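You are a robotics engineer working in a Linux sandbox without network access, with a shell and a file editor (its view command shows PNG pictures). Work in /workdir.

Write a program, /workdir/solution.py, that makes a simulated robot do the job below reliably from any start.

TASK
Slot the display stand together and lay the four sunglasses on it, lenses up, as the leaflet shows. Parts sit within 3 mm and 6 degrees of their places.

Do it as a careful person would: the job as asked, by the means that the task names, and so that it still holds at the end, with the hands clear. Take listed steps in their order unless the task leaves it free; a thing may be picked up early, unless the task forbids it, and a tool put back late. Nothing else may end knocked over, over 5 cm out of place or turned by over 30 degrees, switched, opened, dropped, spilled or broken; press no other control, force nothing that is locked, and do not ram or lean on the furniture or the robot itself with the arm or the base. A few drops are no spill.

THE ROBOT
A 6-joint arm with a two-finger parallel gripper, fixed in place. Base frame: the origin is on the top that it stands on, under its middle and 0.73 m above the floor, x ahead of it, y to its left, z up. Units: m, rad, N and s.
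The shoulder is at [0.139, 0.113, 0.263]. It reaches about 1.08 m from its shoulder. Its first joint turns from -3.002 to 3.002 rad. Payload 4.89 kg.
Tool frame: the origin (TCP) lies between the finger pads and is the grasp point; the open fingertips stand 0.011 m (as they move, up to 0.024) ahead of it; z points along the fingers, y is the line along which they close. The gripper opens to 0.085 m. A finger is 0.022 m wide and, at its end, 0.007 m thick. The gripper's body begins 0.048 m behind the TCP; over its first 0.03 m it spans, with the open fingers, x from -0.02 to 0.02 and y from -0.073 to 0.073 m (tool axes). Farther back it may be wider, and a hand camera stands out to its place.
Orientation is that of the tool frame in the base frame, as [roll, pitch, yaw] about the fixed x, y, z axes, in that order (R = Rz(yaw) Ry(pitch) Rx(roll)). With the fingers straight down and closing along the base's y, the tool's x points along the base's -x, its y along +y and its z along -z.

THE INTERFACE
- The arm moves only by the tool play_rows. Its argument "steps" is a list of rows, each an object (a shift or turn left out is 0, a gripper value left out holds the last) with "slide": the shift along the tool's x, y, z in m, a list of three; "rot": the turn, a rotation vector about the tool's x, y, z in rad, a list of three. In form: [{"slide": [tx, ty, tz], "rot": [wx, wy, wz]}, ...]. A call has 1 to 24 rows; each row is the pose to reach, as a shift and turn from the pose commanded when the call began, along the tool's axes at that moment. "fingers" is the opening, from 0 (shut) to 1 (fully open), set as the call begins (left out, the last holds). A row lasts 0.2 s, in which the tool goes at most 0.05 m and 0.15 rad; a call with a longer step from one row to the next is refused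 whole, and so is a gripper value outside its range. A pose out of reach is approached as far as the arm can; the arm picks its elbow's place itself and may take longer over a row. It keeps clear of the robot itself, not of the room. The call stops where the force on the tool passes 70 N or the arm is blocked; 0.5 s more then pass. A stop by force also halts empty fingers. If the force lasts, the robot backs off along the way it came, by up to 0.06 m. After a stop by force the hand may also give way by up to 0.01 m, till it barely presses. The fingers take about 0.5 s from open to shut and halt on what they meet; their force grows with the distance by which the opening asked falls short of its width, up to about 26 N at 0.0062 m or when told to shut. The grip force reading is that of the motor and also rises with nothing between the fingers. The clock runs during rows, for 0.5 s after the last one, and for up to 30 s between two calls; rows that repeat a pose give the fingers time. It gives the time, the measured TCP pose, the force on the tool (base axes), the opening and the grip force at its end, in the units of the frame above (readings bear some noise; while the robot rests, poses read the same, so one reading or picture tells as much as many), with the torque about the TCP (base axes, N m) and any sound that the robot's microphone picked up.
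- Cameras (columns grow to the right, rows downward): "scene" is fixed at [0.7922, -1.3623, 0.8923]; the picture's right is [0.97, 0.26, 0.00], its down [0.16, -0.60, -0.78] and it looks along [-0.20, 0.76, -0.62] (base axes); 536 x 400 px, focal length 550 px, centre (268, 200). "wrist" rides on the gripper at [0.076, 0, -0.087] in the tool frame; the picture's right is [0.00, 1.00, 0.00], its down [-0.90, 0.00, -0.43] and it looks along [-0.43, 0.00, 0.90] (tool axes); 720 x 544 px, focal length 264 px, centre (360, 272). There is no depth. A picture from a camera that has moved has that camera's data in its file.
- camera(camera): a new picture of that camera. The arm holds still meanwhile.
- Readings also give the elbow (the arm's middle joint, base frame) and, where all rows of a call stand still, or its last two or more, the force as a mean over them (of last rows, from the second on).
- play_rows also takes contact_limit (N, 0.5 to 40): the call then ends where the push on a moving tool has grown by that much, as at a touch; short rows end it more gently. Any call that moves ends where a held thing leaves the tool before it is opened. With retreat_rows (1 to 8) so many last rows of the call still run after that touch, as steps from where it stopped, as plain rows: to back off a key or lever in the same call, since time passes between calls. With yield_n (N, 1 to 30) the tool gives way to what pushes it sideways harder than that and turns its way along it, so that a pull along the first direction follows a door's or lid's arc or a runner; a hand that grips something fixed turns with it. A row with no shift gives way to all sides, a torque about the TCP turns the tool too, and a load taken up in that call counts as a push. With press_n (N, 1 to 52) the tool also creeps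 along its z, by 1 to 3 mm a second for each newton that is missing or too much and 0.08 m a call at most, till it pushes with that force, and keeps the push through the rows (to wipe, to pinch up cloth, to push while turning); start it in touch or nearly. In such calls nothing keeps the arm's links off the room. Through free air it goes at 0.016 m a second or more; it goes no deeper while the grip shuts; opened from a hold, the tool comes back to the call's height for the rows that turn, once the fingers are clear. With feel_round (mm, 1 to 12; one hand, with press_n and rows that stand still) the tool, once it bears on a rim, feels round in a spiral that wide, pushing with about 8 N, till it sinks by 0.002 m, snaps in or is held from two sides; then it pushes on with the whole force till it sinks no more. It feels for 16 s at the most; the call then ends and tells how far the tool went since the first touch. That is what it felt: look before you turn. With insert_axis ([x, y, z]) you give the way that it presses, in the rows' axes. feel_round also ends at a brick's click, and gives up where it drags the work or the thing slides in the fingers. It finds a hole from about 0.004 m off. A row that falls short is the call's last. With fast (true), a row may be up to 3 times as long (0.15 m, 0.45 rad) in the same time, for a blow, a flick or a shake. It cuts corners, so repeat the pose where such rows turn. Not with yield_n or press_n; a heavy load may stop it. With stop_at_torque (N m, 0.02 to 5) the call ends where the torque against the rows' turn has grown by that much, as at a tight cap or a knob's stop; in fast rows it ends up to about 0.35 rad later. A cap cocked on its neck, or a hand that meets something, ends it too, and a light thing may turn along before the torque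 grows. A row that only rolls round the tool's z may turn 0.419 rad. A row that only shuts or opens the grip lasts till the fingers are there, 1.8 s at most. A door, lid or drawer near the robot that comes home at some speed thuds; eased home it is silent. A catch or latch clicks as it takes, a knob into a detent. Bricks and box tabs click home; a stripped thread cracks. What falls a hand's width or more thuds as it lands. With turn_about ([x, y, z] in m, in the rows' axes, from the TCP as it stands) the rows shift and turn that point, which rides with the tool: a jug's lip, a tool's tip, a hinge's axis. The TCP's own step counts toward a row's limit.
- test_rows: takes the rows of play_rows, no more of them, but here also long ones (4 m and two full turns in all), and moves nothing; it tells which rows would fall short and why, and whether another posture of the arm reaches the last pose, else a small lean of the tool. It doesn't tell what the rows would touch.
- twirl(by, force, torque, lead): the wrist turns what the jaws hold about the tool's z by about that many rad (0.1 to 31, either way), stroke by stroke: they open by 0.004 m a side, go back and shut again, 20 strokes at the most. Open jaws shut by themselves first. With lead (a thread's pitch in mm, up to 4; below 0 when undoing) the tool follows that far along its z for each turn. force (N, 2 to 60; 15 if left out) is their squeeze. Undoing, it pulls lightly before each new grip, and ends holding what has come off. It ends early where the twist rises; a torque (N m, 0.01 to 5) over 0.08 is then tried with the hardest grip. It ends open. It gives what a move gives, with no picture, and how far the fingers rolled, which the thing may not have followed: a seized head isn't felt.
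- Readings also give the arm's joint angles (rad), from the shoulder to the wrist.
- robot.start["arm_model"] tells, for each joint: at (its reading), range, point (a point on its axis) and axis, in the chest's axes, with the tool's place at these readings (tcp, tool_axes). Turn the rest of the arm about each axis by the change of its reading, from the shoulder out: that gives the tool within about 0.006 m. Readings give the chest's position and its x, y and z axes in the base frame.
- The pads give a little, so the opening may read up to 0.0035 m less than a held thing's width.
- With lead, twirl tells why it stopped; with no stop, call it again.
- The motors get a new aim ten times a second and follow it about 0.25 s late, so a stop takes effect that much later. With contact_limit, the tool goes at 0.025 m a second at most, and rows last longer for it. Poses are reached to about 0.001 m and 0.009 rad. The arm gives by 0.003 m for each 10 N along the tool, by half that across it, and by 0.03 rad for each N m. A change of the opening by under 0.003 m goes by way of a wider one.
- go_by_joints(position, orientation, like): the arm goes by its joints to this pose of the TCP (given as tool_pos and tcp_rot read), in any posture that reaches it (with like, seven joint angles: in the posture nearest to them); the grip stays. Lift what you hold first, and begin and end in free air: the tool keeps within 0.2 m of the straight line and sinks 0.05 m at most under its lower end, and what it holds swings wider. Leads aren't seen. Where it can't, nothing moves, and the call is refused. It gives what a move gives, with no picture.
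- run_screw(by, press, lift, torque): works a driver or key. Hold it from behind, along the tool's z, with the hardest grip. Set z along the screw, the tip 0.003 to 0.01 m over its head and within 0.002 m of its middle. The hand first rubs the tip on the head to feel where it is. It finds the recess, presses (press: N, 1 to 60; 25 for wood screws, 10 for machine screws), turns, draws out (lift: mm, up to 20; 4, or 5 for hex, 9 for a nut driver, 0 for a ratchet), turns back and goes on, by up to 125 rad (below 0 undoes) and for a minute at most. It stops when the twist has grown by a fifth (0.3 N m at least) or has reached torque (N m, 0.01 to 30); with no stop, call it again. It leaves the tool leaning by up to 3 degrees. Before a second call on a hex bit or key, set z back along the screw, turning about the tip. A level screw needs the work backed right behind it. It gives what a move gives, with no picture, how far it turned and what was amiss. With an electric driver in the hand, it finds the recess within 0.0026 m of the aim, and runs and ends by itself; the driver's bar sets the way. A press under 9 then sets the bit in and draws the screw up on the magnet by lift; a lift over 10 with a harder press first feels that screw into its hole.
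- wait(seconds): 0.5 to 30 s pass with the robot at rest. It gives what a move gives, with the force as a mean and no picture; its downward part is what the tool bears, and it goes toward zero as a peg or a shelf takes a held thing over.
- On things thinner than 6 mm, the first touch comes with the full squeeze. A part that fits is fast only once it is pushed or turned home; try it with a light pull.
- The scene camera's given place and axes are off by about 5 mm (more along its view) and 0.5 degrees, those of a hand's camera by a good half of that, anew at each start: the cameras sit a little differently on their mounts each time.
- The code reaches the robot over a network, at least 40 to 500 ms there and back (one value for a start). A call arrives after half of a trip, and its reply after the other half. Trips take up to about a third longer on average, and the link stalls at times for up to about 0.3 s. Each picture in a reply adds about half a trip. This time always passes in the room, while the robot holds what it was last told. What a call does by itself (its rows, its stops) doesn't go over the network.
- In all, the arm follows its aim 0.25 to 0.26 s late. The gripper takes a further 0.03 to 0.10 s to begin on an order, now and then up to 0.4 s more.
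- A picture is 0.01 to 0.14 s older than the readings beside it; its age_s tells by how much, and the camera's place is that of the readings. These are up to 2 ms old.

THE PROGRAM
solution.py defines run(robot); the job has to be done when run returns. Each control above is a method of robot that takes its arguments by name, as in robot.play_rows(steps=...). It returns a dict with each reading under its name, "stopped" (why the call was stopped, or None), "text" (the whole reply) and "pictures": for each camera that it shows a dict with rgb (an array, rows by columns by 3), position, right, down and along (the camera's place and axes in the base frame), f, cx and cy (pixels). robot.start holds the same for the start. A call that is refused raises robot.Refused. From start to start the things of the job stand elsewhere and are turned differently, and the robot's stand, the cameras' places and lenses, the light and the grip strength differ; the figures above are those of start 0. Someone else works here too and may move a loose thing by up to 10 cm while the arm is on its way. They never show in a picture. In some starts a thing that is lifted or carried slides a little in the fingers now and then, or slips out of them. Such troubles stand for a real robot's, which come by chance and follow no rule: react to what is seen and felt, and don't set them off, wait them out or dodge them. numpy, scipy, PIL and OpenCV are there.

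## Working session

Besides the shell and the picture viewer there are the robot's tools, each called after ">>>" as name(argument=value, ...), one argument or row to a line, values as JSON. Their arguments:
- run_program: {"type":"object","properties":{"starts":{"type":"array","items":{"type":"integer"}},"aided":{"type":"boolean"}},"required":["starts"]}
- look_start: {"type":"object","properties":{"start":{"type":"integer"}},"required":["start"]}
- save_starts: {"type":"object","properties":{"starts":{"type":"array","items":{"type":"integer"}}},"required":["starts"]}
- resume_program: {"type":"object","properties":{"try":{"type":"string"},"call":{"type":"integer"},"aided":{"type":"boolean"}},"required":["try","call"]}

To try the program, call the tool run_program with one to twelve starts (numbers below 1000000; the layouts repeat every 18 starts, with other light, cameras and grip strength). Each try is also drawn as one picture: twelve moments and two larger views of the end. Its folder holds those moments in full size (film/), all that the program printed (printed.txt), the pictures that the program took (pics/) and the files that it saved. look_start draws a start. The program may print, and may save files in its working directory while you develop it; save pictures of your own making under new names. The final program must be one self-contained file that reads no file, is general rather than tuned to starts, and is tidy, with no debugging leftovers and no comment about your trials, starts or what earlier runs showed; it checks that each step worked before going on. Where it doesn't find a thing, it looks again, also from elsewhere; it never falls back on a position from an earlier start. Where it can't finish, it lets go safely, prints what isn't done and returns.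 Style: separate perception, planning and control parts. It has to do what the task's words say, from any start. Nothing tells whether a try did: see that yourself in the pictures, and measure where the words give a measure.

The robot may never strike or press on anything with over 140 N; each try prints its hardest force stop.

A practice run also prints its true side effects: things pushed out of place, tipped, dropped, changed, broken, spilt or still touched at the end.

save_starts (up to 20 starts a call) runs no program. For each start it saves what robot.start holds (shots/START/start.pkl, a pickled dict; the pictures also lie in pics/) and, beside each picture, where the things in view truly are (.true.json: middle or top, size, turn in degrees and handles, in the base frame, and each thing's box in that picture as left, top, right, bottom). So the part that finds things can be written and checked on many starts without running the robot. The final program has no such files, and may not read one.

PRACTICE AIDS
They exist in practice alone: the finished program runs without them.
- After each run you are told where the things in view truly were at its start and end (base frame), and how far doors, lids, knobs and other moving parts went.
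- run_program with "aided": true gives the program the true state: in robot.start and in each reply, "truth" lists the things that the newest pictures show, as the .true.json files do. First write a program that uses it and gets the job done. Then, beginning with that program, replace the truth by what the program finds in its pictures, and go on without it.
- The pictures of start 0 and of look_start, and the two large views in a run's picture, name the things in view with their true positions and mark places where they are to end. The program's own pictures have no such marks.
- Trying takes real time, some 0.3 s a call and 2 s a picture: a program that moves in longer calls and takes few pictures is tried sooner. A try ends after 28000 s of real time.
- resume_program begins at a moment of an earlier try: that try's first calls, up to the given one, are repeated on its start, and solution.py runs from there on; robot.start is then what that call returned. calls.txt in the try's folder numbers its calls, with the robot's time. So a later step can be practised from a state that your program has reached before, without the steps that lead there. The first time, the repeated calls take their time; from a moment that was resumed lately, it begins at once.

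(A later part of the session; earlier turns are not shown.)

```bash
cd /workdir/tmp; cat src/c_bench.py
```

```text
WORK_AREA = frame(400, -370), (260, 470)
WORK_SPACE = box((100, 720), (-880, 450), (0, 130))
HOLDER_LEVEL = Solid([box(4000, 4000, (0, 19))]), np.eye(4)
CERTAIN, PLAUSIBLE = 0.55, 0.35


class Setback(Exception):
    """A step did not go as planned."""


class Item:
    """A thing at a pose. A part is astray when it has fallen or been laid down, and may then lie any way up."""

    def __init__(self, kind, pose, astray=False):
        self.kind, self.pose, self.astray, self.seen = kind, pose, astray, True

    @property
    def middle(self):
        return carry(self.pose, self.kind.middle)

    @property
    def lengthwise(self):
        """A level frame at its middle, with x along its length."""
        x, y, _ = self.pose[:3, self.kind.size.argmax()]
        return frame(*self.middle, yaw=np.arctan2(y, x))

    @property
    def bodies(self):
        return self.kind.shape.bodies_at(self.pose)

    @property
    def points(self):
        return carry(self.pose, self.kind.points)


class Bench:
    """Where everything is, as last seen."""

    def __init__(self):
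        self.base = None
        self.fitted = {}
        self.loose = []
        self.holders = []
        self.leaflet = None
        self.layby = None

    def items(self):
        return [item for item in (self.base, *self.fitted.values(), *self.loose, *self.holders, self.leaflet) if item]

    def points(self, but=None):
        return np.vstack([item.points for item in self.items() if item is not but])

    def missing(self, kind):
        """How many parts of a kind are neither fitted nor known to lie somewhere."""
        return sum(seat.kind is kind for seat in SEATS) - sum(item.kind is kind for item in self.items())

    def bodies(self, but=None):
        return [body for item in self.items() if item is not but for body in item.bodies]

    def remove(self, item):
        self.loose = [other for other in self.loose if other is not item]
        self.fitted = {seat: other for seat, other in self.fitted.items() if other is not item}

    def spot_base(self, view):
        learn_colour_cast(view, ((200, -750), (550, -50)))
        fits = search(BASE.shape, frame(400, -400), [view], (220, 300, 0, 0, 0, np.pi), count=6)
        if not fits or fits[0].score < 0.15:
            raise Setback('the base is not in view')
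        self.base = Item(BASE, fits[0].pose)

    def calibrate(self, turned, others):
        """Fits the base and the camera's mount together, from views with the tool turned different ways and others."""
        camera, views = turned[0].camera, turned + others
        camera.correction = np.eye(4)
        seen = [search(BASE.shape, self.base.pose, [view], (25, 25, 0, 0, 0, 0.03), count=3) for view in turned]
        if not all(seen):
            raise Setback('the base is not in view')
        equations = np.vstack([np.c_[np.eye(2), -view.tool[:2, :2]] for view in turned])
        middle_and_shift = np.linalg.lstsq(equations, np.concatenate([fits[0].pose[:2, 3] for fits in seen]), None)[0]
        results = []
        for turn in (0, np.pi):
            camera.correction = inv(NOMINAL_MOUNT) @ frame(*middle_and_shift[2:]) @ NOMINAL_MOUNT
            fit = refine(BASE.shape, frame(*middle_and_shift[:2], yaw=heading(self.base.pose) + turn), views,
                         (10, 10, 0, 0, 0, 0.05), reaches=(10, 7, 4, 2.5, 1.5, 1.5), calibrate=True)
            results.append((fit, camera.correction))
        fit, camera.correction = max(results, key=lambda result: result[0].support)
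        self.base.pose = fit.pose
        if any(refine(BASE.shape, fit.pose, [view], np.zeros(6), reaches=(1.5,)).support < 0.85 for view in turned):
            raise Setback('the views of the base disagree')

    def is_new(self, kind, pose):
        """Whether a part at a pose would be another than those of its kind that are known."""
        return not any((abs((inv(item.pose) @ pose)[:3, 3]) < 0.8 * kind.size + 10).all()
                       for item in self.items() if item.kind is kind)

    def upright_fits(self, kind, views, turn):
        """Fits of parts that wait the right way up anywhere in the work area, turned from lengthwise by up to so much."""
        middle, extent = WORK_AREA
        return search(kind.shape, raised(middle, kind.rest_height), views, (*extent, 0, 0, 0, turn),
                      [HOLDER_LEVEL] * kind.in_holder, 2 * self.missing(kind) + 4)

    def spot_loose(self, kind, views):
        """Finds the parts of a kind as they are laid out: lengthwise, or turned any way if they stand in no holder."""
        for turn, least in [(0.45, CERTAIN)] if kind.in_holder else [(0.45, 0.65), (np.pi, CERTAIN)]:
            for fit in self.upright_fits(kind, views, turn) if self.missing(kind) else []:
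                if self.missing(kind) and fit.good(least) and self.is_new(kind, fit.pose):
                    self.loose.append(Item(kind, fit.pose))

    def confirm_loose(self, views):
        """Forgets the loose parts that are plainly not where they were."""
        for item in self.loose:
            kind = item.kind
            others = self.bodies(but=item) if item.astray else [HOLDER_LEVEL] * kind.in_holder
            fit = refine(kind.shape, item.pose, views, (1, 1, 0, 0, 0, 0.01), others)
            if not fit.good(0.45):
                self.remove(item)

    def spot_missing(self, kind, views):
        """Looks for one more part of a kind, which may lie anywhere and any way up; tells whether it was found."""
        colour = next(iter(kind.shape.patches))
        alike = [body for item in self.items() if colour in item.kind.shape.patches for body in item.bodies]
        fallen = search_any_way_up(kind.shape, views, WORK_SPACE, Relief(self.points(), 10), alike, self.bodies())
        upright = [fit for fit in self.upright_fits(kind, views, 0.45 if kind.in_holder else np.pi)
                   if self.is_new(kind, fit.pose)]
        fits = [fit for fit in fallen + upright if fit.good(CERTAIN) and fit.visible > 60]
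        if fits:
            fit = max(fits, key=lambda fit: fit.score - 0.1 * (fit in fallen))
            self.loose.append(Item(kind, fit.pose, astray=fit in fallen))
        return bool(fits)

    def spot_leaflet(self, views):
        fits = search(LEAFLET.shape, frame(160, -460), views, (140, 160, 0, 0, 0, 0.45), self.bodies(), 4)
        if fits and fits[0].good(CERTAIN):
            self.leaflet = Item(LEAFLET, fits[0].pose)

    def infer_holders(self):
        """Each holder lies where it accounts for the most parts."""
        for kind, places in HOLDERS.items():
            parts = [item for item in self.loose if item.kind in places]

            def votes(pose):
                return sum(np.linalg.norm((inv(pose) @ part.pose)[:2, 3] - places[part.kind], axis=1).min() < 4
                           for part in parts)

            poses = [frame(*part.pose[:2, 3], yaw=heading(part.pose) + turn) @ frame(-x, -y)
                     for part in parts for x, y in places[part.kind] for turn in (0, np.pi)]
            self.holders += [Item(kind, max(poses, key=votes))] if poses else []

    def spot_layby(self, view):
        """Finds the table's front edge, and the bare stretch along it that is nearest to the stand.

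        The lay-by's frame has its origin on the edge, and x pointing out over the floor.
        """
        fits = search(TABLE_RIM, frame(*view.tool[:2, 3]), [view], (200, 0, 0, 0, 0, 0.2), self.bodies(), 4)
        edges = [fit.pose for fit in fits if fit.good(CERTAIN)]
        area = np.array(list(itertools.product(range(-230, -10, 5), range(-150, 151, 5), [0])))
        for edge, along in itertools.product(sorted(edges, key=lambda edge: -edge[0, 3]), range(-200, 300, 10)):
            points = carry(edge @ frame(y=along), area)
            shown = view.visible(points, [])
            bare = view.colour_match('grey', view.index(view.project(points[shown])))
            if shown.mean() > 0.7 and bare.mean() > 0.97:
                self.layby = edge @ frame(y=along + 20)
                return
        raise Setback('there is no room to lay a part down')

    def examine(self, item, views):
        """Measures a part that is astray; tells whether it is there. Its ends or sides may have been mixed up."""
        kind, others = item.kind, self.bodies(but=item)
        middle = frame(*kind.points.min(0) + kind.size / 2)
        turns = [np.eye(4), *HALF_TURNS.values()]
        turns += [turn @ frame(yaw=np.pi / 2) for turn in turns if kind is POST]
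        found = search(kind.shape.at(inv(item.lengthwise) @ item.pose), item.lengthwise, views,
                       (12, 12, 8, 0, 0, 0.08), others, 2, ANY_WAY)
        guesses = [item.pose] + [fit.pose @ inv(item.lengthwise) @ item.pose for fit in found[:1]]
        fits = [refine(kind.shape, guess @ middle @ turn @ inv(middle), views, ANY_WAY, others, (5, 3, 2, 1.5))
                for guess in guesses for turn in turns]
        fit = max(fits, key=lambda fit: fit.score)
        fit = max([fit, *resting_fits(kind, fit.pose, views, others)], key=lambda f: f.score - 0.04 * (f is fit))
        if fit.good(CERTAIN):
            item.pose = fit.pose
        return fit.good(CERTAIN)

    def locate(self, item, views):
        """Measures a loose part near its last place; tells whether it is there."""
        kind, turn = item.kind, 0.2
        if kind is POST:
            self.align_with_rack(item)
            turn = 0.0
        others = [body for other in self.items() if other.kind is not kind for body in other.bodies]
        others += [HOLDER_LEVEL] * kind.in_holder
        freedom = 5, 5, 0.3, 0.02, 0.002, 0.01 + turn / 5
        fits = search(kind.shape, item.pose, views, (20, 24, 0, 0, 0, turn), others, 6, freedom)
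        fits.append(refine_lengthwise(kind.shape, item.pose, views, freedom, others))
        fit = max(fits, key=lambda fit: fit.score)
        if fit.good(CERTAIN):
            item.pose = fit.pose
        return fit.good(CERTAIN)

    def still_there(self, item, view):
        fit = refine(item.kind.shape, item.pose, [view], (3, 3, 1, 0.02, 0.02, 0.03), self.bodies(but=item), (5, 3, 1.5))
        return fit.good(CERTAIN) and distance(fit.pose, item.pose) < 3

    def align_with_rack(self, post):
        """A post is too slim to show its heading well, but stands square to the sign in the same rack."""
        for sign in self.loose:
            if sign.kind is SIGN:
                post.pose = post.pose @ frame(yaw=wrapped(2 * (heading(sign.pose) - heading(post.pose))) / 2)

    def find_stand(self, views):
        """Looks for the stand within a hand's length of its last place."""
        shape = self.stand_shape()
        fits = [refine(shape, self.base.pose, views, (3, 3, 0, 0, 0, 0.02))]
        if fits[0].support < 0.75:
            fits += search(shape, self.base.pose, views, (130, 130, 0, 0, 0, 0.6), count=4)
        fit = max(fits, key=lambda fit: fit.support)
        if fit.support < CERTAIN:
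            raise Setback('the stand is not in view')
        self.shift_stand(fit.pose)

    def stand_shape(self, but=None):
        return Shape.join([item.kind.shape.at(inv(self.base.pose) @ item.pose)
                           for item in (self.base, *self.fitted.values()) if item is not but])

    def follow_stand(self, views, others=(), but=None):
        """Measures the stand, which may have slid on the table."""
        others = [body for item in (*self.loose, but) if item for body in item.bodies] + list(others)
        fit = refine(self.stand_shape(but), self.base.pose, views, (3, 3, 0, 0, 0, 0.02), others, (5, 3, 2, 1.5))
        if fit.support < CERTAIN:
            raise Setback('the stand is not where it was')
        self.shift_stand(fit.pose)

    def shift_stand(self, pose):
        shift = pose @ inv(self.base.pose)
        for item in (self.base, *self.fitted.values()):
            item.pose = shift @ item.pose

    def follow_supports(self, seat, views, others=()):
        """Measures the parts that a seat lies on, which have some play in their slots."""
        for item in [self.fitted[support] for support in seat.supports] or [self.base]:
            freedom = {BASE: (0.5, 0.5, 0, 0, 0, 0.002), CHEEK: (0.7, 0.5, 0, 0.01, 0, 0.002),
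                       POST: (0.7, 0.7, 0, 0.01, 0.01, 0.02)}[item.kind]
            fit = refine(item.kind.shape, item.pose, views, freedom, self.bodies(but=item) + list(others))
            if fit.score > PLAUSIBLE:
                item.pose = fit.pose

    def target(self, seat):
        """The pose in which a part fits the stand as it now is."""
        if not seat.supports:
            return self.base.pose @ seat.place
        x, _, z = seat.place[:3, 3]
        first, second = (carry(self.fitted[support].pose @ inv(support.place), np.array([x, support.place[1, 3], z]))
                         for support in seat.supports)
        return frame(*(first + second)[:2] / 2, z, yaw=np.arctan2(*(second - first)[1::-1]))

    def upright_target(self, seat):
        """The target, shifted to where its supports do not lean. Cheeks lean only sideways, posts either way."""
        target = self.target(seat)
        along, across = (inv(target) @ self.base.pose @ seat.place)[:2, 3]
        return target @ frame(along, across * (seat.kind is SIGN))

    def measure_held(self, kind, hold, view):
        """The pose of a held part in the tool's frame.

        An upright part is seen end-on, which does not show how far it has slid down. A flat one may also have tipped.
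        """
        shape, others = kind.shape.at(hold), self.bodies()
        fit = refine_lengthwise(shape, view.tool, [view], (1, 0.3, 0.3, 0.005, 0.002, 0.005), others)
        if not kind.in_holder:
            slid = search(shape, along_fingers(view.tool, 4), [view], (8, 0, 8, 0, 0.2, 0), others, 3,
                          (3, 0.3, 3, 0.005, 0.05, 0.005))
            fit = max([fit, *slid[:1]], key=lambda other: other.outline - 0.05 * (other is not fit))
            if fit.outline < 0.4:
                raise Setback(f'the {kind.name} is not as it was in the fingers')
        return inv(view.tool) @ fit.pose @ hold

    def measure_placed(self, seat, views):
        """Measures a part that has been let go at or above its seat; tells whether it sits in it."""
        item, home = self.fitted[seat], self.target(seat)
        kind, others, freedom = item.kind, self.bodies(but=item), (3, 3, 5, 0.03, 0.05, 0.03)
        play = (3, 3, 0, 0.03, 0.01, 0.05) if kind in GLASSES else (1.5, 1.5, 0, 0.01, 0.01 * (kind is POST), 0.02)
        seated = max((refine(kind.shape, guess, views, play, others, (4, 2, 1.5))
                      for guess in (home, level_with(home, item.pose))), key=lambda fit: fit.score)
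        fits = [refine(kind.shape, guess, views, freedom, others) for guess in (home, item.pose)]
        fits += search(kind.shape, raised(home, 6), views, (10, 6, 8, 0, 0.08, 0), others, 2, freedom)
        lifted = [fit for fit in fits if fit.score > seated.score + 0.05 and fit.pose[2, 3] > home[2, 3] - 1.5
                  and ((carry(fit.pose, kind.points) - carry(home, kind.points))[:, 2].max() > 2.5
                       or distance(fit.pose, seated.pose) > 4)]
        fit = max([seated, *lifted], key=lambda fit: fit.score)
        item.seen = fit.score > PLAUSIBLE
        if item.seen:
            item.pose = fit.pose
        error = twist_of(inv(self.base.pose @ seat.place) @ fit.pose)
        return item.seen and fit is seated and np.linalg.norm(error[:3]) < 2.2 and np.linalg.norm(error[3:]) < 0.07


def level_with(home, pose):
    """A pose at the height of home and upright, with the place and heading of another."""
    return frame(*pose[:2, 3], home[2, 3], yaw=heading(pose))


def squared(kind, pose, axis):
    """A part's pose, tipped about its middle till one of its axes is vertical."""
    up, middle = pose[2, :3], frame(*kind.middle)
    turn = np.cross(np.eye(3)[axis] * np.sign(up[axis]), up)
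    return pose @ middle @ motion(np.r_[0, 0, 0, turn / np.sinc(np.arccos(min(abs(up[axis]), 1)) / np.pi)]) @ inv(middle)


def resting_fits(kind, pose, views, others):
    """Yields fits of a part that is nearly level, taking it to rest squarely on the table or on a thing near it."""
    up = abs(pose[2, :3])
    pose = squared(kind, pose, up.argmax())
    points, level = carry(pose, kind.points), frame(*pose[:3, 3])
    tops = [carry(place, solid.blocks[:, 1])[:, 2] for solid, place in others
            if solid.gap_to(carry(inv(place), points)) < 5]
    for drop in np.unique(np.concatenate([[0], *tops]).round()) - points[:, 2].min():
        if up.max() > 0.98 and abs(drop) < 5:
            fit = refine(kind.shape.at(inv(level) @ pose), raised(level, drop), views, (3, 3, 0, 0, 0, 0.05), others)
            fit.pose = fit.pose @ inv(level) @ pose
            yield fit
```

```bash
cd /workdir/tmp; cat src/d_planning.py
```

```text
# ======================================================================================================================
# Planning
# ======================================================================================================================

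DOWN = frame(pitch=np.pi)
FIRST_AXIS, SHOULDER_HEIGHT, UPPER_ARM, FOREARM, ELBOW_ROOM = (60, 0), 263, 425, 392, 150
WRIST_OFFSET, WRIST_SET, WRIST_LENGTH, WRIST_REACH = 133, 100, 242, 800
BOARD_OVERHANG, PUSH_GAP = 18.0, 3.0
LEVEL, TILT_COST = 1.7, 0.7
LEAD = {CHEEK: 0.04, RAIL: 0.03, SIGN: 0.022}


def looking_down(x, y, z, yaw=0.0):
    return frame(x, y, z, yaw=yaw) @ DOWN


def along_fingers(tool, length):
    return tool @ frame(z=length)


def wrist_place(tool):
    """Where the wrist is, seen from above and counted from the first joint. This and the next also take many poses."""
    return tool[..., :2, 3] - WRIST_LENGTH * tool[..., :2, 2] - FIRST_AXIS


def bearing(tool):
    x, y = np.moveaxis(wrist_place(tool), -1, 0)
    return np.arctan2(y, x) - np.arcsin(WRIST_OFFSET / np.maximum(np.hypot(x, y), WRIST_OFFSET))


def sideways(tool, axis):
    """How far one of the tool's axes points to the left of the plane in which the arm bends."""
    return tool[..., 1, axis] * np.cos(bearing(tool)) - tool[..., 0, axis] * np.sin(bearing(tool))


def wrist_angle(tool):
    """How far the last joint is turned from the middle of its range, which is almost a full turn."""
    return np.arctan2(-sideways(tool, 0), sideways(tool, 1))


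def forearm_end(tool):
    """About where the forearm carries the wrist."""
    cos, sin = np.cos(bearing(tool)), np.sin(bearing(tool))
    aside = np.stack([WRIST_OFFSET * sin - WRIST_SET * cos, -WRIST_OFFSET * cos - WRIST_SET * sin, 0 * cos], -1)
    return along_fingers(tool, -WRIST_LENGTH)[..., :3, 3] + aside


def clear_of_wall(tool):
    """A pose, shifted away from the robot as far as keeps the elbow from swinging back into the wall."""
    for _ in range(100):
        x, y, z = forearm_end(tool) - (*FIRST_AXIS, SHOULDER_HEIGHT)
        stretch, angle = np.linalg.norm((x, y, z)), bearing(tool)
        bend = np.arccos(min((UPPER_ARM ** 2 + stretch ** 2 - FOREARM ** 2) / (2 * UPPER_ARM * stretch), 1))
        elbow = UPPER_ARM * np.cos(np.arctan2(z, np.hypot(x, y)) + bend)
        if elbow * np.cos(angle) - WRIST_OFFSET * max(np.sin(angle), 0) > -ELBOW_ROOM:
            break
        tool = nearer_the_robot(tool, -2)
    return tool


def crowding(bench, tool):
    """A cost for bringing the forearm close to the leaflet."""
    if bench.leaflet is None:
        return 0.0
    (solid, place), = bench.leaflet.bodies
    return (70 - solid.gaps(carry(inv(place), forearm_end(tool)))).clip(0) / 10


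def tilt_of(tool):
    return np.arccos(np.clip(-tool[..., 2, 2], -1, 1))


def comfortable(tool):
    """Whether a pose keeps the arm from being stretched, and the wrist from its stops and from lying straight."""
    return ((np.linalg.norm(wrist_place(along_fingers(tool, -45)), axis=-1) < WRIST_REACH) & (tilt_of(tool) < LEVEL)
            & (abs(sideways(tool, 2)) < 0.95) & (abs(wrist_angle(tool)) < 2.8))


def arm_angles(tool):
    """The arm's bearing, and the three turns of the wrist that then give the tool its orientation."""
    turned = frame(yaw=-bearing(tool)) @ tool @ DOWN
    return np.r_[bearing(tool), Rotation.from_matrix(turned[:3, :3]).as_euler('YXZ')]


def between(start, end, shares):
    """Poses on the straight way from start to end. On a longer way the tool turns as suits the wrist's joints."""
    poses = np.tile(np.eye(4), (len(shares), 1, 1))
    turn = twist_of(inv(start) @ end) * (0, 0, 0, 1, 1, 1)
    if np.linalg.norm(turn) < 0.15 and distance(start, end) < 50:
        poses = start @ motion(np.outer(shares, turn))
    else:
        angles = arm_angles(start) + np.outer(shares, arm_angles(end) - arm_angles(start))
        turns = Rotation.from_euler('z', angles[:, :1]) * Rotation.from_euler('YXZ', angles[:, 1:])
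        poses[:, :3, :3] = turns.as_matrix() @ DOWN[:3, :3]
    poses[:, :3, 3] = start[:3, 3] + np.outer(shares, (end - start)[:3, 3])
    return list(poses)


def straight(start, end, top=45.0, first=8.0, last=8.0):
    """Poses from start to end, one for each row, in steps that grow from first to top and shrink to last."""
    turns = Rotation.from_matrix(np.array(between(start, end, np.linspace(0, 1, 11)))[:, :3, :3])
    length = max(distance(start, end), 3300 * (turns[1:] * turns[:-1].inv()).magnitude().max(), 1e-3)
    marks = [0.0]
    while marks[-1] < length:
        marks.append(marks[-1] + min(top, first + 0.7 * marks[-1], last + 0.4 * (length - marks[-1])))
    return between(start, end, np.array(marks[1:]) / marks[-1])


def at_height(pose, height):
    return raised(pose, height - pose[2, 3])


def safe_height(bench, start, end, outline, margin=15):
    """The lowest height at which the tool gets from start to end with an outline of points clear of everything."""
    swept = np.vstack([carry(at_height(pose, 0), outline) for pose in straight(start, end, 10, 10, 10)])
    return margin - Relief(bench.points(), margin, 20).clearance(swept)


def hand_gap(obstacles, tool, opening):
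    """How close the hand comes to some points on its way along the fingers to a pose."""
    points = carry(inv(tool), obstacles)
    points = points[(abs(points[:, :2]) < (110, 85)).all(1) & (points[:, 2] < 45)]
    hand = hand_solid(opening)
    return min(hand.gap_to(points + (0, 0, back)) for back in (0, 15, 30, 50)) if len(points) else 20.0


def clears_table(bench, tools, grasp):
    """Whether the hand, shut on a part or open round it, stays above the table or beyond its front edge."""
    points = hand_points(grasp.opening) + (0, 0, finger_reach(grasp.width) - finger_reach(grasp.opening))
    local = inv(frame(5000) if bench.layby is None else bench.layby) @ tools
    beyond, above = (local[..., axis, :3] @ points.T + local[..., axis, 3:] for axis in (0, 2))
    return ((beyond > 4) | (above > 0.6)).all(-1)


class Grasp:
    """The tool's pose in a part's frame, the width gripped, and the openings to go round it and to let it go.

    With a final grasp the part can go into its seat. The poorer a grasp is, the higher is its cost.
    """

    def __init__(self, tool, width, opening, release, final=True, cost=0.0):
        self.tool, self.width, self.opening, self.release = tool, width, width + opening, width + release
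        self.final, self.cost = final, cost


def best_way_round(bench, item):
    """A part's pose, or for a reversible part the opposite one if that gives the hand room or suits the wrist."""
    kind, obstacles = item.kind, bench.points(but=item)

    def merit(pose):
        tool = pose @ kind.grip @ DOWN
        room = min(hand_gap(obstacles, tool, kind.width + 11), 5) - 3 * crowding(bench, tool)
        return room if kind is BOARD else 0, -abs(wrist_angle(tool))

    return max((item.pose @ turn for turn in kind.turns[:2]), key=merit)


def final_grasps(bench, seat):
    """Ways to hold a part for its seat. Those that lean along it serve where the arm cannot come straight down."""
    kind = seat.kind
    pitches = 0, 0.12, -0.12, 0.24, -0.24, 0.36, -0.36, 0.48, -0.48
    if kind not in GLASSES:
        return [Grasp(raised(kind.grip, rise) @ frame(pitch=pitch) @ DOWN, kind.width, 11, 10, cost=rise / 20)
                for pitch in pitches for rise in (0, 4)[:1 + (kind is BOARD)]]

    def across_lens(side, pitch, lean):
        beyond_rim = 5.5 + kind.width / 2 * np.sin(lean)
        grip = frame(*carry(GLASSES_AT_REST, np.array([33.3 * side, -0.3, 5])), pitch=pitch) @ frame(roll=-lean)
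        tool = grip @ frame(z=finger_reach(kind.width) - beyond_rim, yaw=np.pi * (side < 0)) @ DOWN
        grasp = Grasp(tool, kind.width, 10, 4)
        grasp.cost = max(0.7 - hand_gap(stand, target @ tool, grasp.release), 0) + 0.3 * (side < 0)
        return grasp

    target, stand = bench.target(seat), bench.points(but=bench.fitted.get(seat))
    grasps = [across_lens(*way) for way in itertools.product((1, -1), pitches, np.arange(0, 0.45, 0.06))]
    return [grasp for grasp in grasps if grasp.cost < 3]


def pinch_spots(kind):
    """Frames whose y axis runs across a part where the fingers can hold it, each with the width there."""
    def along_y(width, *spots):
        return [(frame(*spot), width) for spot in spots]

    def along_z(width, *spots):
        return [(frame(*spot, roll=np.pi / 2), width) for spot in spots]

    if kind in GLASSES:
        return [(GLASSES_AT_REST @ place, width) for place, width in along_y(35, (33.3, -0.3, 3), (-33.3, -0.3, 3))]
    return {
        CHEEK: along_z(61.5, (TAB_X - STEP_DEPTH, 0, -22.25)) + along_z(39.5, (TAB_X, 0, -33.25))
        + along_y(6, (-26, 0, 10), (-100, 0, 32), (-117, 0, 0), (-26, 0, -42), (115, 0, -36)),
        RAIL: along_z(28, (64, 0, 0), (34, 0, 0), (0, 0, 0)) + along_y(6, (0, 0, 0), (64, 0, 0)),
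        BOARD: along_y(50, (0, 0, 0), (30, 0, 0), (64, 0, 0)) + along_z(6, (66, 0, 0), (0, 14, 0)),
        POST: [(frame(z=z, yaw=yaw), 14) for z in (40, 0, -50) for yaw in (0, np.pi / 2)],
        SIGN: along_y(4, (0, 0, 39), (80, 0, 39), (83, 0, 0), (45, 0, -39)),
    }[kind]


@functools.cache
def pinches(kind):
    """Ways to hold a part from any side, which serve to move it."""
    grasps = []
    for (rank, (place, width)), side, depth, flip in itertools.product(
            enumerate(pinch_spots(kind)), np.radians(np.arange(0, 360, 15)), (11, 6, 1.8, 0.5), (0, np.pi)):
        tool = place @ frame(pitch=side) @ frame(z=depth - finger_reach(width), yaw=flip)
        if hand_gap(kind.points, tool, width + 7) > 1:
            cost = 0.2 + 0.02 * rank - depth / 60 + 0.2 * abs(np.sin(2 * side))
            grasps.append(Grasp(tool, width, 7, 10, final=False, cost=cost))
    return grasps


class Layovers:
    """How to get from any grasp on a part to a final one, by laying it down at the lay-by and taking it anew.

    It may stand upright there or lie flat. With the gripped end out over the table's edge, the hand can lie level.
    """

    def __init__(self, bench, kind, finals):
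        self.bench, self.kind, self.grasps = bench, kind, finals + pinches(kind)
        self.poses, risks = map(np.array, zip(*self._resting_poses()))
        efforts = np.array([np.min([self._efforts(self.poses @ turn @ grasp.tool, grasp) for turn in kind.turns], 0)
                            for grasp in self.grasps])
        costs, final = np.array([(grasp.cost, grasp.final) for grasp in self.grasps]).T
        self.to_do = np.where(final, 0, np.inf)
        for _ in range(3):
            self.onward = 1 + risks + (efforts + (costs + self.to_do)[:, None]).min(0)
            self.to_do = np.where(final, 0, (efforts + self.onward).min(1))

    def _resting_poses(self):
        """Yields each pose with the risk that the part tips over the edge."""
        sides = [frame(**{axis: turn}) for axis in ('roll', 'pitch') for turn in (np.pi / 2, -np.pi / 2)]
        for number, face in enumerate([np.eye(4), HALF_TURNS['x'], *sides]):
            points = carry(face, self.kind.points)
            if number == 0 or np.ptp(points[:, 2]) < self.kind.size.min() + 1:
                centred = frame(*-points.mean(0)[:2], -points[:, 2].min()) @ face
                for inside, yaw in itertools.product((120, 35, 20, 10), np.radians(np.arange(0, 360, 10))):
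                    yield self.bench.layby @ frame(-inside, yaw=yaw) @ centred, 6 / inside

    def _efforts(self, tools, grasp):
        possible = comfortable(tools)
        possible[possible] = clears_table(self.bench, tools[possible], grasp)
        return np.where(possible, TILT_COST * tilt_of(tools) + abs(wrist_angle(tools)) / 50, np.inf)

    def places_for(self, load):
        """Yields the poses in which to lay the held part down, the best first."""
        tools, obstacles = load.tool_for(self.poses), self.bench.points()
        costs = self._efforts(tools, load.grasp) + self.onward
        for k in np.argsort(costs)[:np.isfinite(costs).sum()]:
            if hand_gap(obstacles, tools[k], load.grasp.release) > 15:
                yield self.poses[k]


def by_cost(bench, poses, grasps, to_do, most_tilt):
    """The pairs of one of a part's poses and a grasp that the arm may manage, the cheapest first."""
    tools = np.array(poses)[:, None] @ np.array([grasp.tool for grasp in grasps])
    costs = TILT_COST * tilt_of(tools) + crowding(bench, tools) + [grasp.cost for grasp in grasps] + to_do
    possible = np.isfinite(costs) & (tilt_of(tools) < most_tilt) & ((tilt_of(tools) < 0.7) | comfortable(tools))
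    return [(poses[i], grasps[k]) for i, k in sorted(zip(*np.nonzero(possible)), key=lambda pair: costs[pair])]


def ways_to_take(bench, item, grasps, to_do=0.0):
    """Yields the part's pose and a grasp for which the hand has room, the cheapest first."""
    kind, obstacles = item.kind, bench.points(but=item)
    poses = [item.pose @ turn for turn in kind.turns] if item.astray else [item.pose]
    in_the_open = bench.layby is not None and distance(item.pose, bench.layby) < 200
    for pose, grasp in by_cost(bench, poses, grasps, to_do, LEVEL if in_the_open else 0.7):
        tool = pose @ grasp.tool
        made_for_it = grasp.final and not item.astray and kind not in GLASSES
        if made_for_it or clears_table(bench, tool, grasp) and hand_gap(obstacles, tool, grasp.opening) > 0.6:
            yield pose, grasp


def part_gap(item, pose, obstacles):
    return min(solid.gap_to(carry(inv(place), obstacles)) for solid, place in item.kind.shape.bodies_at(pose))


def slides(bench, item):
    """Yields the poses to which a part can be slid along or across itself, the nearest first."""
    obstacles = bench.points(but=item)
    angles = heading(item.lengthwise) + np.r_[np.add.outer((0, np.pi), (0, 0.05, -0.05)).ravel(), np.pi / 2, -np.pi / 2]
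    yield item.pose
    for way in range(5, 330, 5):
        poses = {angle: frame(way * np.cos(angle), way * np.sin(angle)) @ item.pose for angle in angles}
        angles = [angle for angle, pose in poses.items() if part_gap(item, pose, obstacles) > -1.5]
        yield from (poses[angle] for angle in angles)


def way_out(bench, item):
    """The shift that gets a gripped part from under whatever overhangs it."""
    obstacles = bench.points(but=item)
    free = (pose for pose in slides(bench, item)
            if all(part_gap(item, raised(pose, height), obstacles) > -1.5 for height in range(4, 30, 4)))
    return next(free, item.pose) @ inv(item.pose)


def shifts_into_the_open(bench, item, layovers):
    """Yields shifts after which a part can be gripped, if it then lies flat; at last one that only gets it flat."""
    kind, obstacles = item.kind, bench.points(but=item)
    flat = squared(kind, item.pose, kind.size.argmin())
    flat = raised(flat, max(item.points[:, 2].min(), 0) - carry(flat, kind.points)[:, 2].min())
    options = by_cost(bench, [flat @ turn for turn in kind.turns], layovers.grasps, layovers.to_do, 0.5)
    options = [(pose @ grasp.tool, grasp) for pose, grasp in options if clears_table(bench, pose @ grasp.tool, grasp)]
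    for slid in itertools.islice(slides(bench, item), 1, None):
        shift = slid @ inv(item.pose)
        middle = carry(shift, item.middle)
        if (np.linalg.norm(middle[:2]) > 380 and carry(inv(bench.layby), middle)[0] < -20
                and part_gap(item, shift @ flat, obstacles) > -1.5
                and any(hand_gap(obstacles, shift @ tool, grasp.opening + 4) > 0.6 for tool, grasp in options[:40])):
            yield shift
    face = item.pose[:3, kind.size.argmin()]
    downhill = face[:2] * np.sign(face[2])
    if np.linalg.norm(downhill) > 0.1:
        yield frame(*20 * downhill / np.linalg.norm(downhill))


def push_for(bench, item, layovers):
    """The pose of the shut fingers behind a part that they cannot get round, and the shift by which they push it."""
    def behind(depth, aside, turn):
        lane = points[abs(points[:, 1] - aside) < 8]
        tip = max(lane[lane[:, 0] < lane[:, 0].min() + 4, 2].max() - depth, 1.2)
        back = lane[lane[:, 2] > tip, 0].min(initial=0) - PUSH_GAP - (11 if turn % 2 == 0 else 7.5)
        return course @ looking_down(back, aside, tip + finger_reach(0), turn * np.pi / 2)

    obstacles, tried = bench.points(but=item), []
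    for shift in shifts_into_the_open(bench, item, layovers):
        course = frame(*item.middle[:2], yaw=np.arctan2(shift[1, 3], shift[0, 3]))
        if all(abs(wrapped(heading(course) - angle)) > 0.02 for angle in tried):
            tried.append(heading(course))
            points = carry(inv(course), item.points)
            for tool in itertools.starmap(behind, itertools.product((10, 6, 4, 2), (0, 3, -3, 6, -6, 9, -9), range(4))):
                way = straight(tool, shift @ tool, 20, 20, 20)
                if abs(wrist_angle(tool)) < 2.4 and all(hand_gap(obstacles, pose, 0) > 0.8 for pose in [tool, *way]):
                    return tool, shift
    raise Setback(f'the {item.kind.name} cannot be gripped where it lies')


def nearer_the_robot(pose, way):
    return frame(*-way * pose[:2, 3] / np.linalg.norm(pose[:2, 3])) @ pose


def within_reach(tool):
    """A pose that looks down, shifted towards the robot or away from it as far as the arm needs."""
    height = tool[2, 3]
    farthest = np.hypot(np.sqrt(WRIST_REACH ** 2 - (height - 20) ** 2) + WRIST_SET, WRIST_OFFSET)
    too_far = max(np.linalg.norm(wrist_place(tool)) - farthest, 0)
    too_near = max((320 if height > 150 else 360) - np.linalg.norm(tool[:2, 3]), 0)
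    return nearer_the_robot(tool, too_far - too_near)


def viewpoint(bench, item):
    """A pose from which to look at a loose part. Upright plates are seen from the side that faces the stand."""
    grip = item.pose @ item.kind.grip
    aside = 55 * np.sign((inv(grip) @ bench.base.pose)[1, 3]) * (item.kind in (CHEEK, RAIL, SIGN))
    return looking_down(*carry(grip, np.array([0, aside, 70])), heading(grip))


def viewpoints_round(item):
    """Two poses from which to look at a part that is astray."""
    level, length = item.lengthwise, item.kind.size.max()
    level = level @ frame(yaw=np.pi * (np.cos(heading(level) - bearing(level @ DOWN)) < 0))
    return [level @ frame(0.25 * length, side * 0.3 * length, 0.75 * length) @ DOWN for side in (1, -1)]


def next_probe(misses, axes, window=0.5):
    """The offset along the free axes at which a part is most likely to go in, given those at which it did not."""
    grid = np.array(list(itertools.product(np.linspace(-6, 6, 41), repeat=2))) * axes
    odds = np.exp(-(grid ** 2).sum(1) / 8)
    for miss in misses:
        odds *= 1 - 0.8 * np.exp(-((grid - miss * axes / window) ** 4).sum(1))
    return window * grid[odds.argmax()]


def foot_of(kind):
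    """The point of a part that is aimed at its seat."""
    low = kind.points.min(0)
    return np.array([low[0] if kind is CHEEK else 0, 0, low[2]])


def above_seat(kind, target, gap):
    """A part's pose before it goes into its seat. One end leads, so that it finds one slot after the other."""
    foot = frame(*foot_of(kind))
    return raised(target, kind.joint_depth + gap) @ foot @ frame(pitch=-LEAD.get(kind, 0.0)) @ inv(foot)


def flat_spot(seat):
    """A shift from a seat at which its part meets a flat face, and the height of its foot when it does."""
    along, across = {CHEEK: (4, 8), RAIL: (12, -10), POST: (0, 8), SIGN: (9, -4.7)}[seat.kind]
    lever = seat.supports[0].place[1, 3] + along + 3 if seat.supports else 0
    return frame(along, across), seat.kind.joint_depth + LEAD.get(seat.kind, 0.0) * lever


def inspection_poses(bench, seat):
    """Poses from which the camera sees a fitted part aslant, so that its height shows."""
    x, y, z = seat.place[:3, 3]
    if seat.kind is CHEEK:
        poses = looking_down(20, 1.9 * y, 140), looking_down(30, 1.9 * y - 30, 170, -np.pi / 2)
    elif seat.kind is POST:
        poses = looking_down(x, y, 215, -np.pi / 2), looking_down(x + 10, 1.3 * y, 225)
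    else:
        poses = looking_down(x + 60, -45, z + 75, -np.pi / 2), looking_down(x + 30, 0, z + 95)
    return [bench.base.pose @ pose for pose in poses]
```

```bash
cd /workdir/tmp; head -260 src/e_control.py
```

```text
# ======================================================================================================================
# Control
# ======================================================================================================================

FULL_OPENING = 85.0
GIVE = 0.3
PECK_FORCE = {CHEEK: 1.4, RAIL: 2.5, SIGN: 2.0}


class Arm:
    """Moves the tool through absolute poses. Rows count from the pose last commanded, which is kept in aim."""

    def __init__(self, robot):
        self.robot, self.camera = robot, Camera()
        self.load = None
        self._read(robot.start)
        self.aim = self.pose

    def _read(self, reply):
        self.pose = frame(*1000 * np.array(reply['tool_pos']), *reply['tcp_rot'])
        self.opening = 1000 * reply['gripper_width']
        self.force = np.array(reply['force'])

    def _check_load(self):
        load = self.load
        if load and self.opening < 2:
            self.load = None
            raise Setback(f'the {load.kind.name} slipped out of the fingers')
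        if load and load.trusted and abs(self.opening - load.grasp.width) > 4:
            load.trusted = False
            raise Setback(f'the {load.kind.name} has turned in the fingers')

    def _rows(self, poses):
        steps = [twist_of(inv(self.aim) @ pose) for pose in poses]
        for before, step in zip(steps, steps[1:]):
            if np.linalg.norm(step[3:] - before[3:]) > np.pi:
                step[3:] *= 1 - 2 * np.pi / np.linalg.norm(step[3:])
        return [{'slide': list(step[:3] / 1000), 'rot': list(step[3:])} for step in steps]

    def reaches(self, poses):
        """Tells whether the arm can go through the poses, coming to the first from the height that it is at."""
        over = at_height(poses[0], max(self.aim[2, 3], poses[0][2, 3]))
        rows = self._rows(straight(self.aim, over, 300, 300, 300) + poses)
        return 'fall short' not in self.robot.test_rows(steps=rows)['text']

    def _play(self, poses, **options):
        try:
            reply = self.robot.play_rows(steps=self._rows(poses), **options)
        except self.robot.Refused as refusal:
            raise Setback(f'a move was refused: {refusal}') from refusal
        self._read(reply)
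        stopped, fell_short = reply['stopped'] or '', 'out of reach' in reply['text']
        if fell_short or 'now the measured one' in reply['text']:
            self.aim = self.pose
        elif stopped:
            way = [pose for a, b in zip([self.aim, *poses], poses) for pose in straight(a, b, 0.3, 0.3, 0.3)]
            self.aim = min(way, key=lambda pose: distance(pose, self.pose))
        else:
            self.aim = poses[-1]
        if np.linalg.norm(self.force) < 2.5 and (stopped or len(poses) > 1 and poses[-1] is poses[-2]):
            trust = np.repeat((0.6 if 'yield_n' in options else 0.3, 0.2), 3)
            self.aim = self.aim @ motion(trust * twist_of(inv(self.aim) @ self.pose))
        self._check_load()
        if 'left the tool' in stopped and not self.load:
            return self._play(straight(self.aim, poses[-1], 25), **options)
        if fell_short or 'passed its limit' in stopped or stopped and 'contact_limit' not in options:
            raise Setback('the arm was held up')
        return bool(stopped)

    def follow(self, poses, **options):
        """Plays the poses as rows; tells whether something stopped the tool."""
        return any(self._play(poses[start:start + 24], **options) for start in range(0, len(poses), 24))

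    def move(self, goal, top=45.0, first=8.0, settle=False, opening=None, **options):
        way = [clear_of_wall(pose) for pose in straight(self.aim, goal, top, first, min(top, 1.5 if settle else 8.0))]
        poses = [pose for a, b in zip([self.aim, *way], way) for pose in straight(a, b, 48, 48, 48)]
        if opening is not None:
            options['fingers'] = opening / FULL_OPENING
        return self.follow(poses + poses[-1:] if settle else poses, **options)

    def creep(self, poses, limit=None):
        """Small moves, in the yielding mode, which follows them best. The limit is the push that ends them."""
        poses = straight(self.aim, poses[0], 20, 20, 20)[:-1] + poses
        return self.follow(poses + poses[-1:], yield_n=30, **({'contact_limit': limit} if limit else {}))

    def press(self, poses, force):
        """Plays the poses while pushing along the fingers."""
        self.follow(poses, press_n=force)
        self.aim = at_height(self.aim, self.pose[2, 3] - GIVE * max(self.force[2], 0))

    def set_fingers(self, opening):
        self.follow([self.aim] * 2, fingers=opening / FULL_OPENING)

    def look(self):
        return View(self.robot.camera(camera='wrist')['pictures']['wrist'], self.opening, self.camera)


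class Load:
    """A part in the fingers, with its pose in the tool's frame. One that is no longer trusted has to be taken anew."""

    def __init__(self, kind, grasp, hold):
        self.kind, self.grasp, self.hold = kind, grasp, hold
        self.trusted, self.tries = True, 0

    def tool_for(self, pose):
        return pose @ inv(self.hold)


class Worker:
    """Does the steps of the job with an arm, and keeps the bench up to date."""

    def __init__(self, robot):
        self.arm, self.bench = Arm(robot), Bench()

    # Getting about and looking

    def outline(self, opening=None):
        """Points on the hand and on what it holds, in the tool's frame."""
        arm = self.arm
        points = [hand_points(round(width)) for width in {arm.opening, opening or arm.opening}]
        return np.vstack(points + ([carry(arm.load.hold, arm.load.kind.points)] if arm.load else []))

    def travel(self, goal, opening=None):
        """Up, across and down to a pose. A load is lowered by feel."""
        arm = self.arm
        height = safe_height(self.bench, arm.aim, goal, self.outline(opening), 25 if arm.load else 15)
        top = 35 if arm.load else 45
        if height > arm.aim[2, 3] + 1:
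            arm.move(at_height(arm.aim, height), top)
        over = at_height(goal, max(height, goal[2, 3]))
        arm.move(over, top, settle=over[2, 3] == goal[2, 3], opening=opening)
        if over[2, 3] > goal[2, 3] and arm.move(goal, top, settle=True, **({'contact_limit': 5} if arm.load else {})):
            raise Setback('something is in the way')

    def look_from(self, tool, opening=None):
        """Takes a picture from a pose, or from as near it as the arm can reach and keep clear."""
        for _ in range(2):
            tool = within_reach(tool)
            tool = at_height(tool, max(tool[2, 3], safe_height(self.bench, tool, tool, self.outline(opening))))
        self.travel(tool, opening)
        return self.arm.look()

    def view_from(self, tool):
        self.arm.move(tool, settle=True)
        return self.arm.look()

    def survey(self, aside):
        """Finds the base, calibrates the camera on it, and finds the loose parts."""
        arm, bench = self.arm, self.bench
        radius = np.linalg.norm(arm.aim[:2, 3])
        arm.move(looking_down(*arm.aim[:2, 3] * max(1, 560 / radius), 350), opening=20)
        overview = self.view_from(looking_down(400, -400 + aside, 380))
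        bench.spot_base(overview)
        x, y = bench.base.pose[:2, 3]
        close = [self.view_from(looking_down(x + ahead, y, z, yaw))
                 for ahead, z, yaw in ((35, 200, -2.9), (0, 180, -1.57), (-35, 200, 0))]
        wide = [overview] + [self.view_from(looking_down(x - 10, y + left, 300)) for left in (-240, 250)]
        bench.calibrate(close, wide)
        for kind in KINDS:
            bench.spot_loose(kind, wide)
        bench.infer_holders()
        bench.spot_leaflet([self.view_from(looking_down(290, -440, 400))] + wide)

    def look_around(self, ahead):
        """Finds the stand and the loose parts anew."""
        arm, bench = self.arm, self.bench
        x, y = bench.base.pose[:2, 3]
        places = [y, y - 240, y + 250] + ([] if bench.layby is None else [bench.layby[1, 3]])
        views = [self.look_from(looking_down(max(x, 380) + ahead, place, 330)) for place in places]
        bench.find_stand(views)
        bench.confirm_loose(views)
        for kind in KINDS:
            held = arm.load is not None and arm.load.kind is kind
            while bench.missing(kind) > held and bench.spot_missing(kind, views):
                pass

    def find_layby(self):
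        """Looks for bare table at the front edge, beyond the kit."""
        if self.bench.layby is None:
            self.bench.spot_layby(self.look_from(looking_down(580, self.bench.points()[:, 1].max() + 170, 280)))

    # Taking a part

    def find_part(self, seat):
        """Chooses a loose part for a seat, one that is astray before any other, and measures it from close by."""
        bench, kind = self.bench, seat.kind
        items = [item for item in bench.loose if item.kind is kind]
        if not items:
            raise Setback(f'no {kind.name} was found')
        item = min(items, key=lambda item: (not item.astray, distance(item.pose, bench.target(seat))))
        if not item.astray:
            item.pose = best_way_round(bench, item)
        for _ in range(3):
            expected = item.middle
            if item.astray:
                there = bench.examine(item, [self.look_from(tool, 20) for tool in viewpoints_round(item)])
            else:
                there = bench.locate(item, [self.look_from(viewpoint(bench, item), kind.width + 11)])
            if not there:
                break
            if np.linalg.norm(item.middle - expected) < 8:
                return item
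        bench.remove(item)
        raise Setback(f'the {kind.name} is not where it was')

    def layovers(self, seat):
        self.find_layby()
        return Layovers(self.bench, seat.kind, final_grasps(self.bench, seat))

    def first_in_reach(self, item, ways):
        """The first grasp that the arm can reach, if there is one. The part's pose is turned to suit it."""
        for pose, grasp in itertools.islice(ways, 150):
            tool = nearer_the_robot(pose @ grasp.tool, 6)
            if self.arm.reaches([along_fingers(tool, -45), tool]):
                item.pose = pose
                return grasp
        return None

    def choose_grasp(self, item, seat):
        """A final grasp if possible, or else the one that leads to it soonest."""
        grasp = self.first_in_reach(item, ways_to_take(self.bench, item, final_grasps(self.bench, seat)))
        if grasp:
            return grasp
        layovers = self.layovers(seat)
        return self.first_in_reach(item, ways_to_take(self.bench, item, layovers.grasps, layovers.to_do))

    def take(self, item, grasp):
        """Grips a part and lifts it out of its place. One that anybody could have moved gets a last look first."""
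        arm, bench, kind = self.arm, self.bench, item.kind
        tool = item.pose @ grasp.tool
        shift = way_out(bench, item) if item.astray else np.eye(4)
        self.travel(along_fingers(tool, -45), grasp.opening)
        if not (kind.in_holder or item.astray or bench.still_there(item, arm.look())):
            bench.remove(item)
            raise Setback(f'the {kind.name} has been moved')
        if arm.move(tool, 5, settle=True, contact_limit=4):
            if distance(arm.pose, tool) > 2:
                arm.move(along_fingers(tool, -45), 10, 2)
                item.astray = True
                raise Setback(f'the fingers met something on the way to the {kind.name}')
            arm.creep([along_fingers(arm.aim, -1.5)])
        hold = motion(twist_of(inv(arm.pose) @ tool) * (1, 0, 1, 0, 1, 0)) @ inv(grasp.tool)
        arm.set_fingers(0)
        if abs(arm.opening - grasp.width) > 2:
            arm.set_fingers(grasp.opening)
            arm.move(along_fingers(tool, -45), 10, 2)
            raise Setback(f'the fingers missed the {kind.name}')
        bench.remove(item)
        arm.load = Load(kind, grasp, hold)
        if shift[:2, 3].any():
            arm.move(raised(shift @ arm.aim, 1.5), 6, 2)
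        arm.move(raised(arm.aim, 30), 10, 2)

    def push_clear(self, item, seat):
        """Pushes a part that the fingers cannot get round to where they can."""
        arm = self.arm
        start, shift = push_for(self.bench, item, self.layovers(seat))
        self.travel(raised(start, 30), 0)
```

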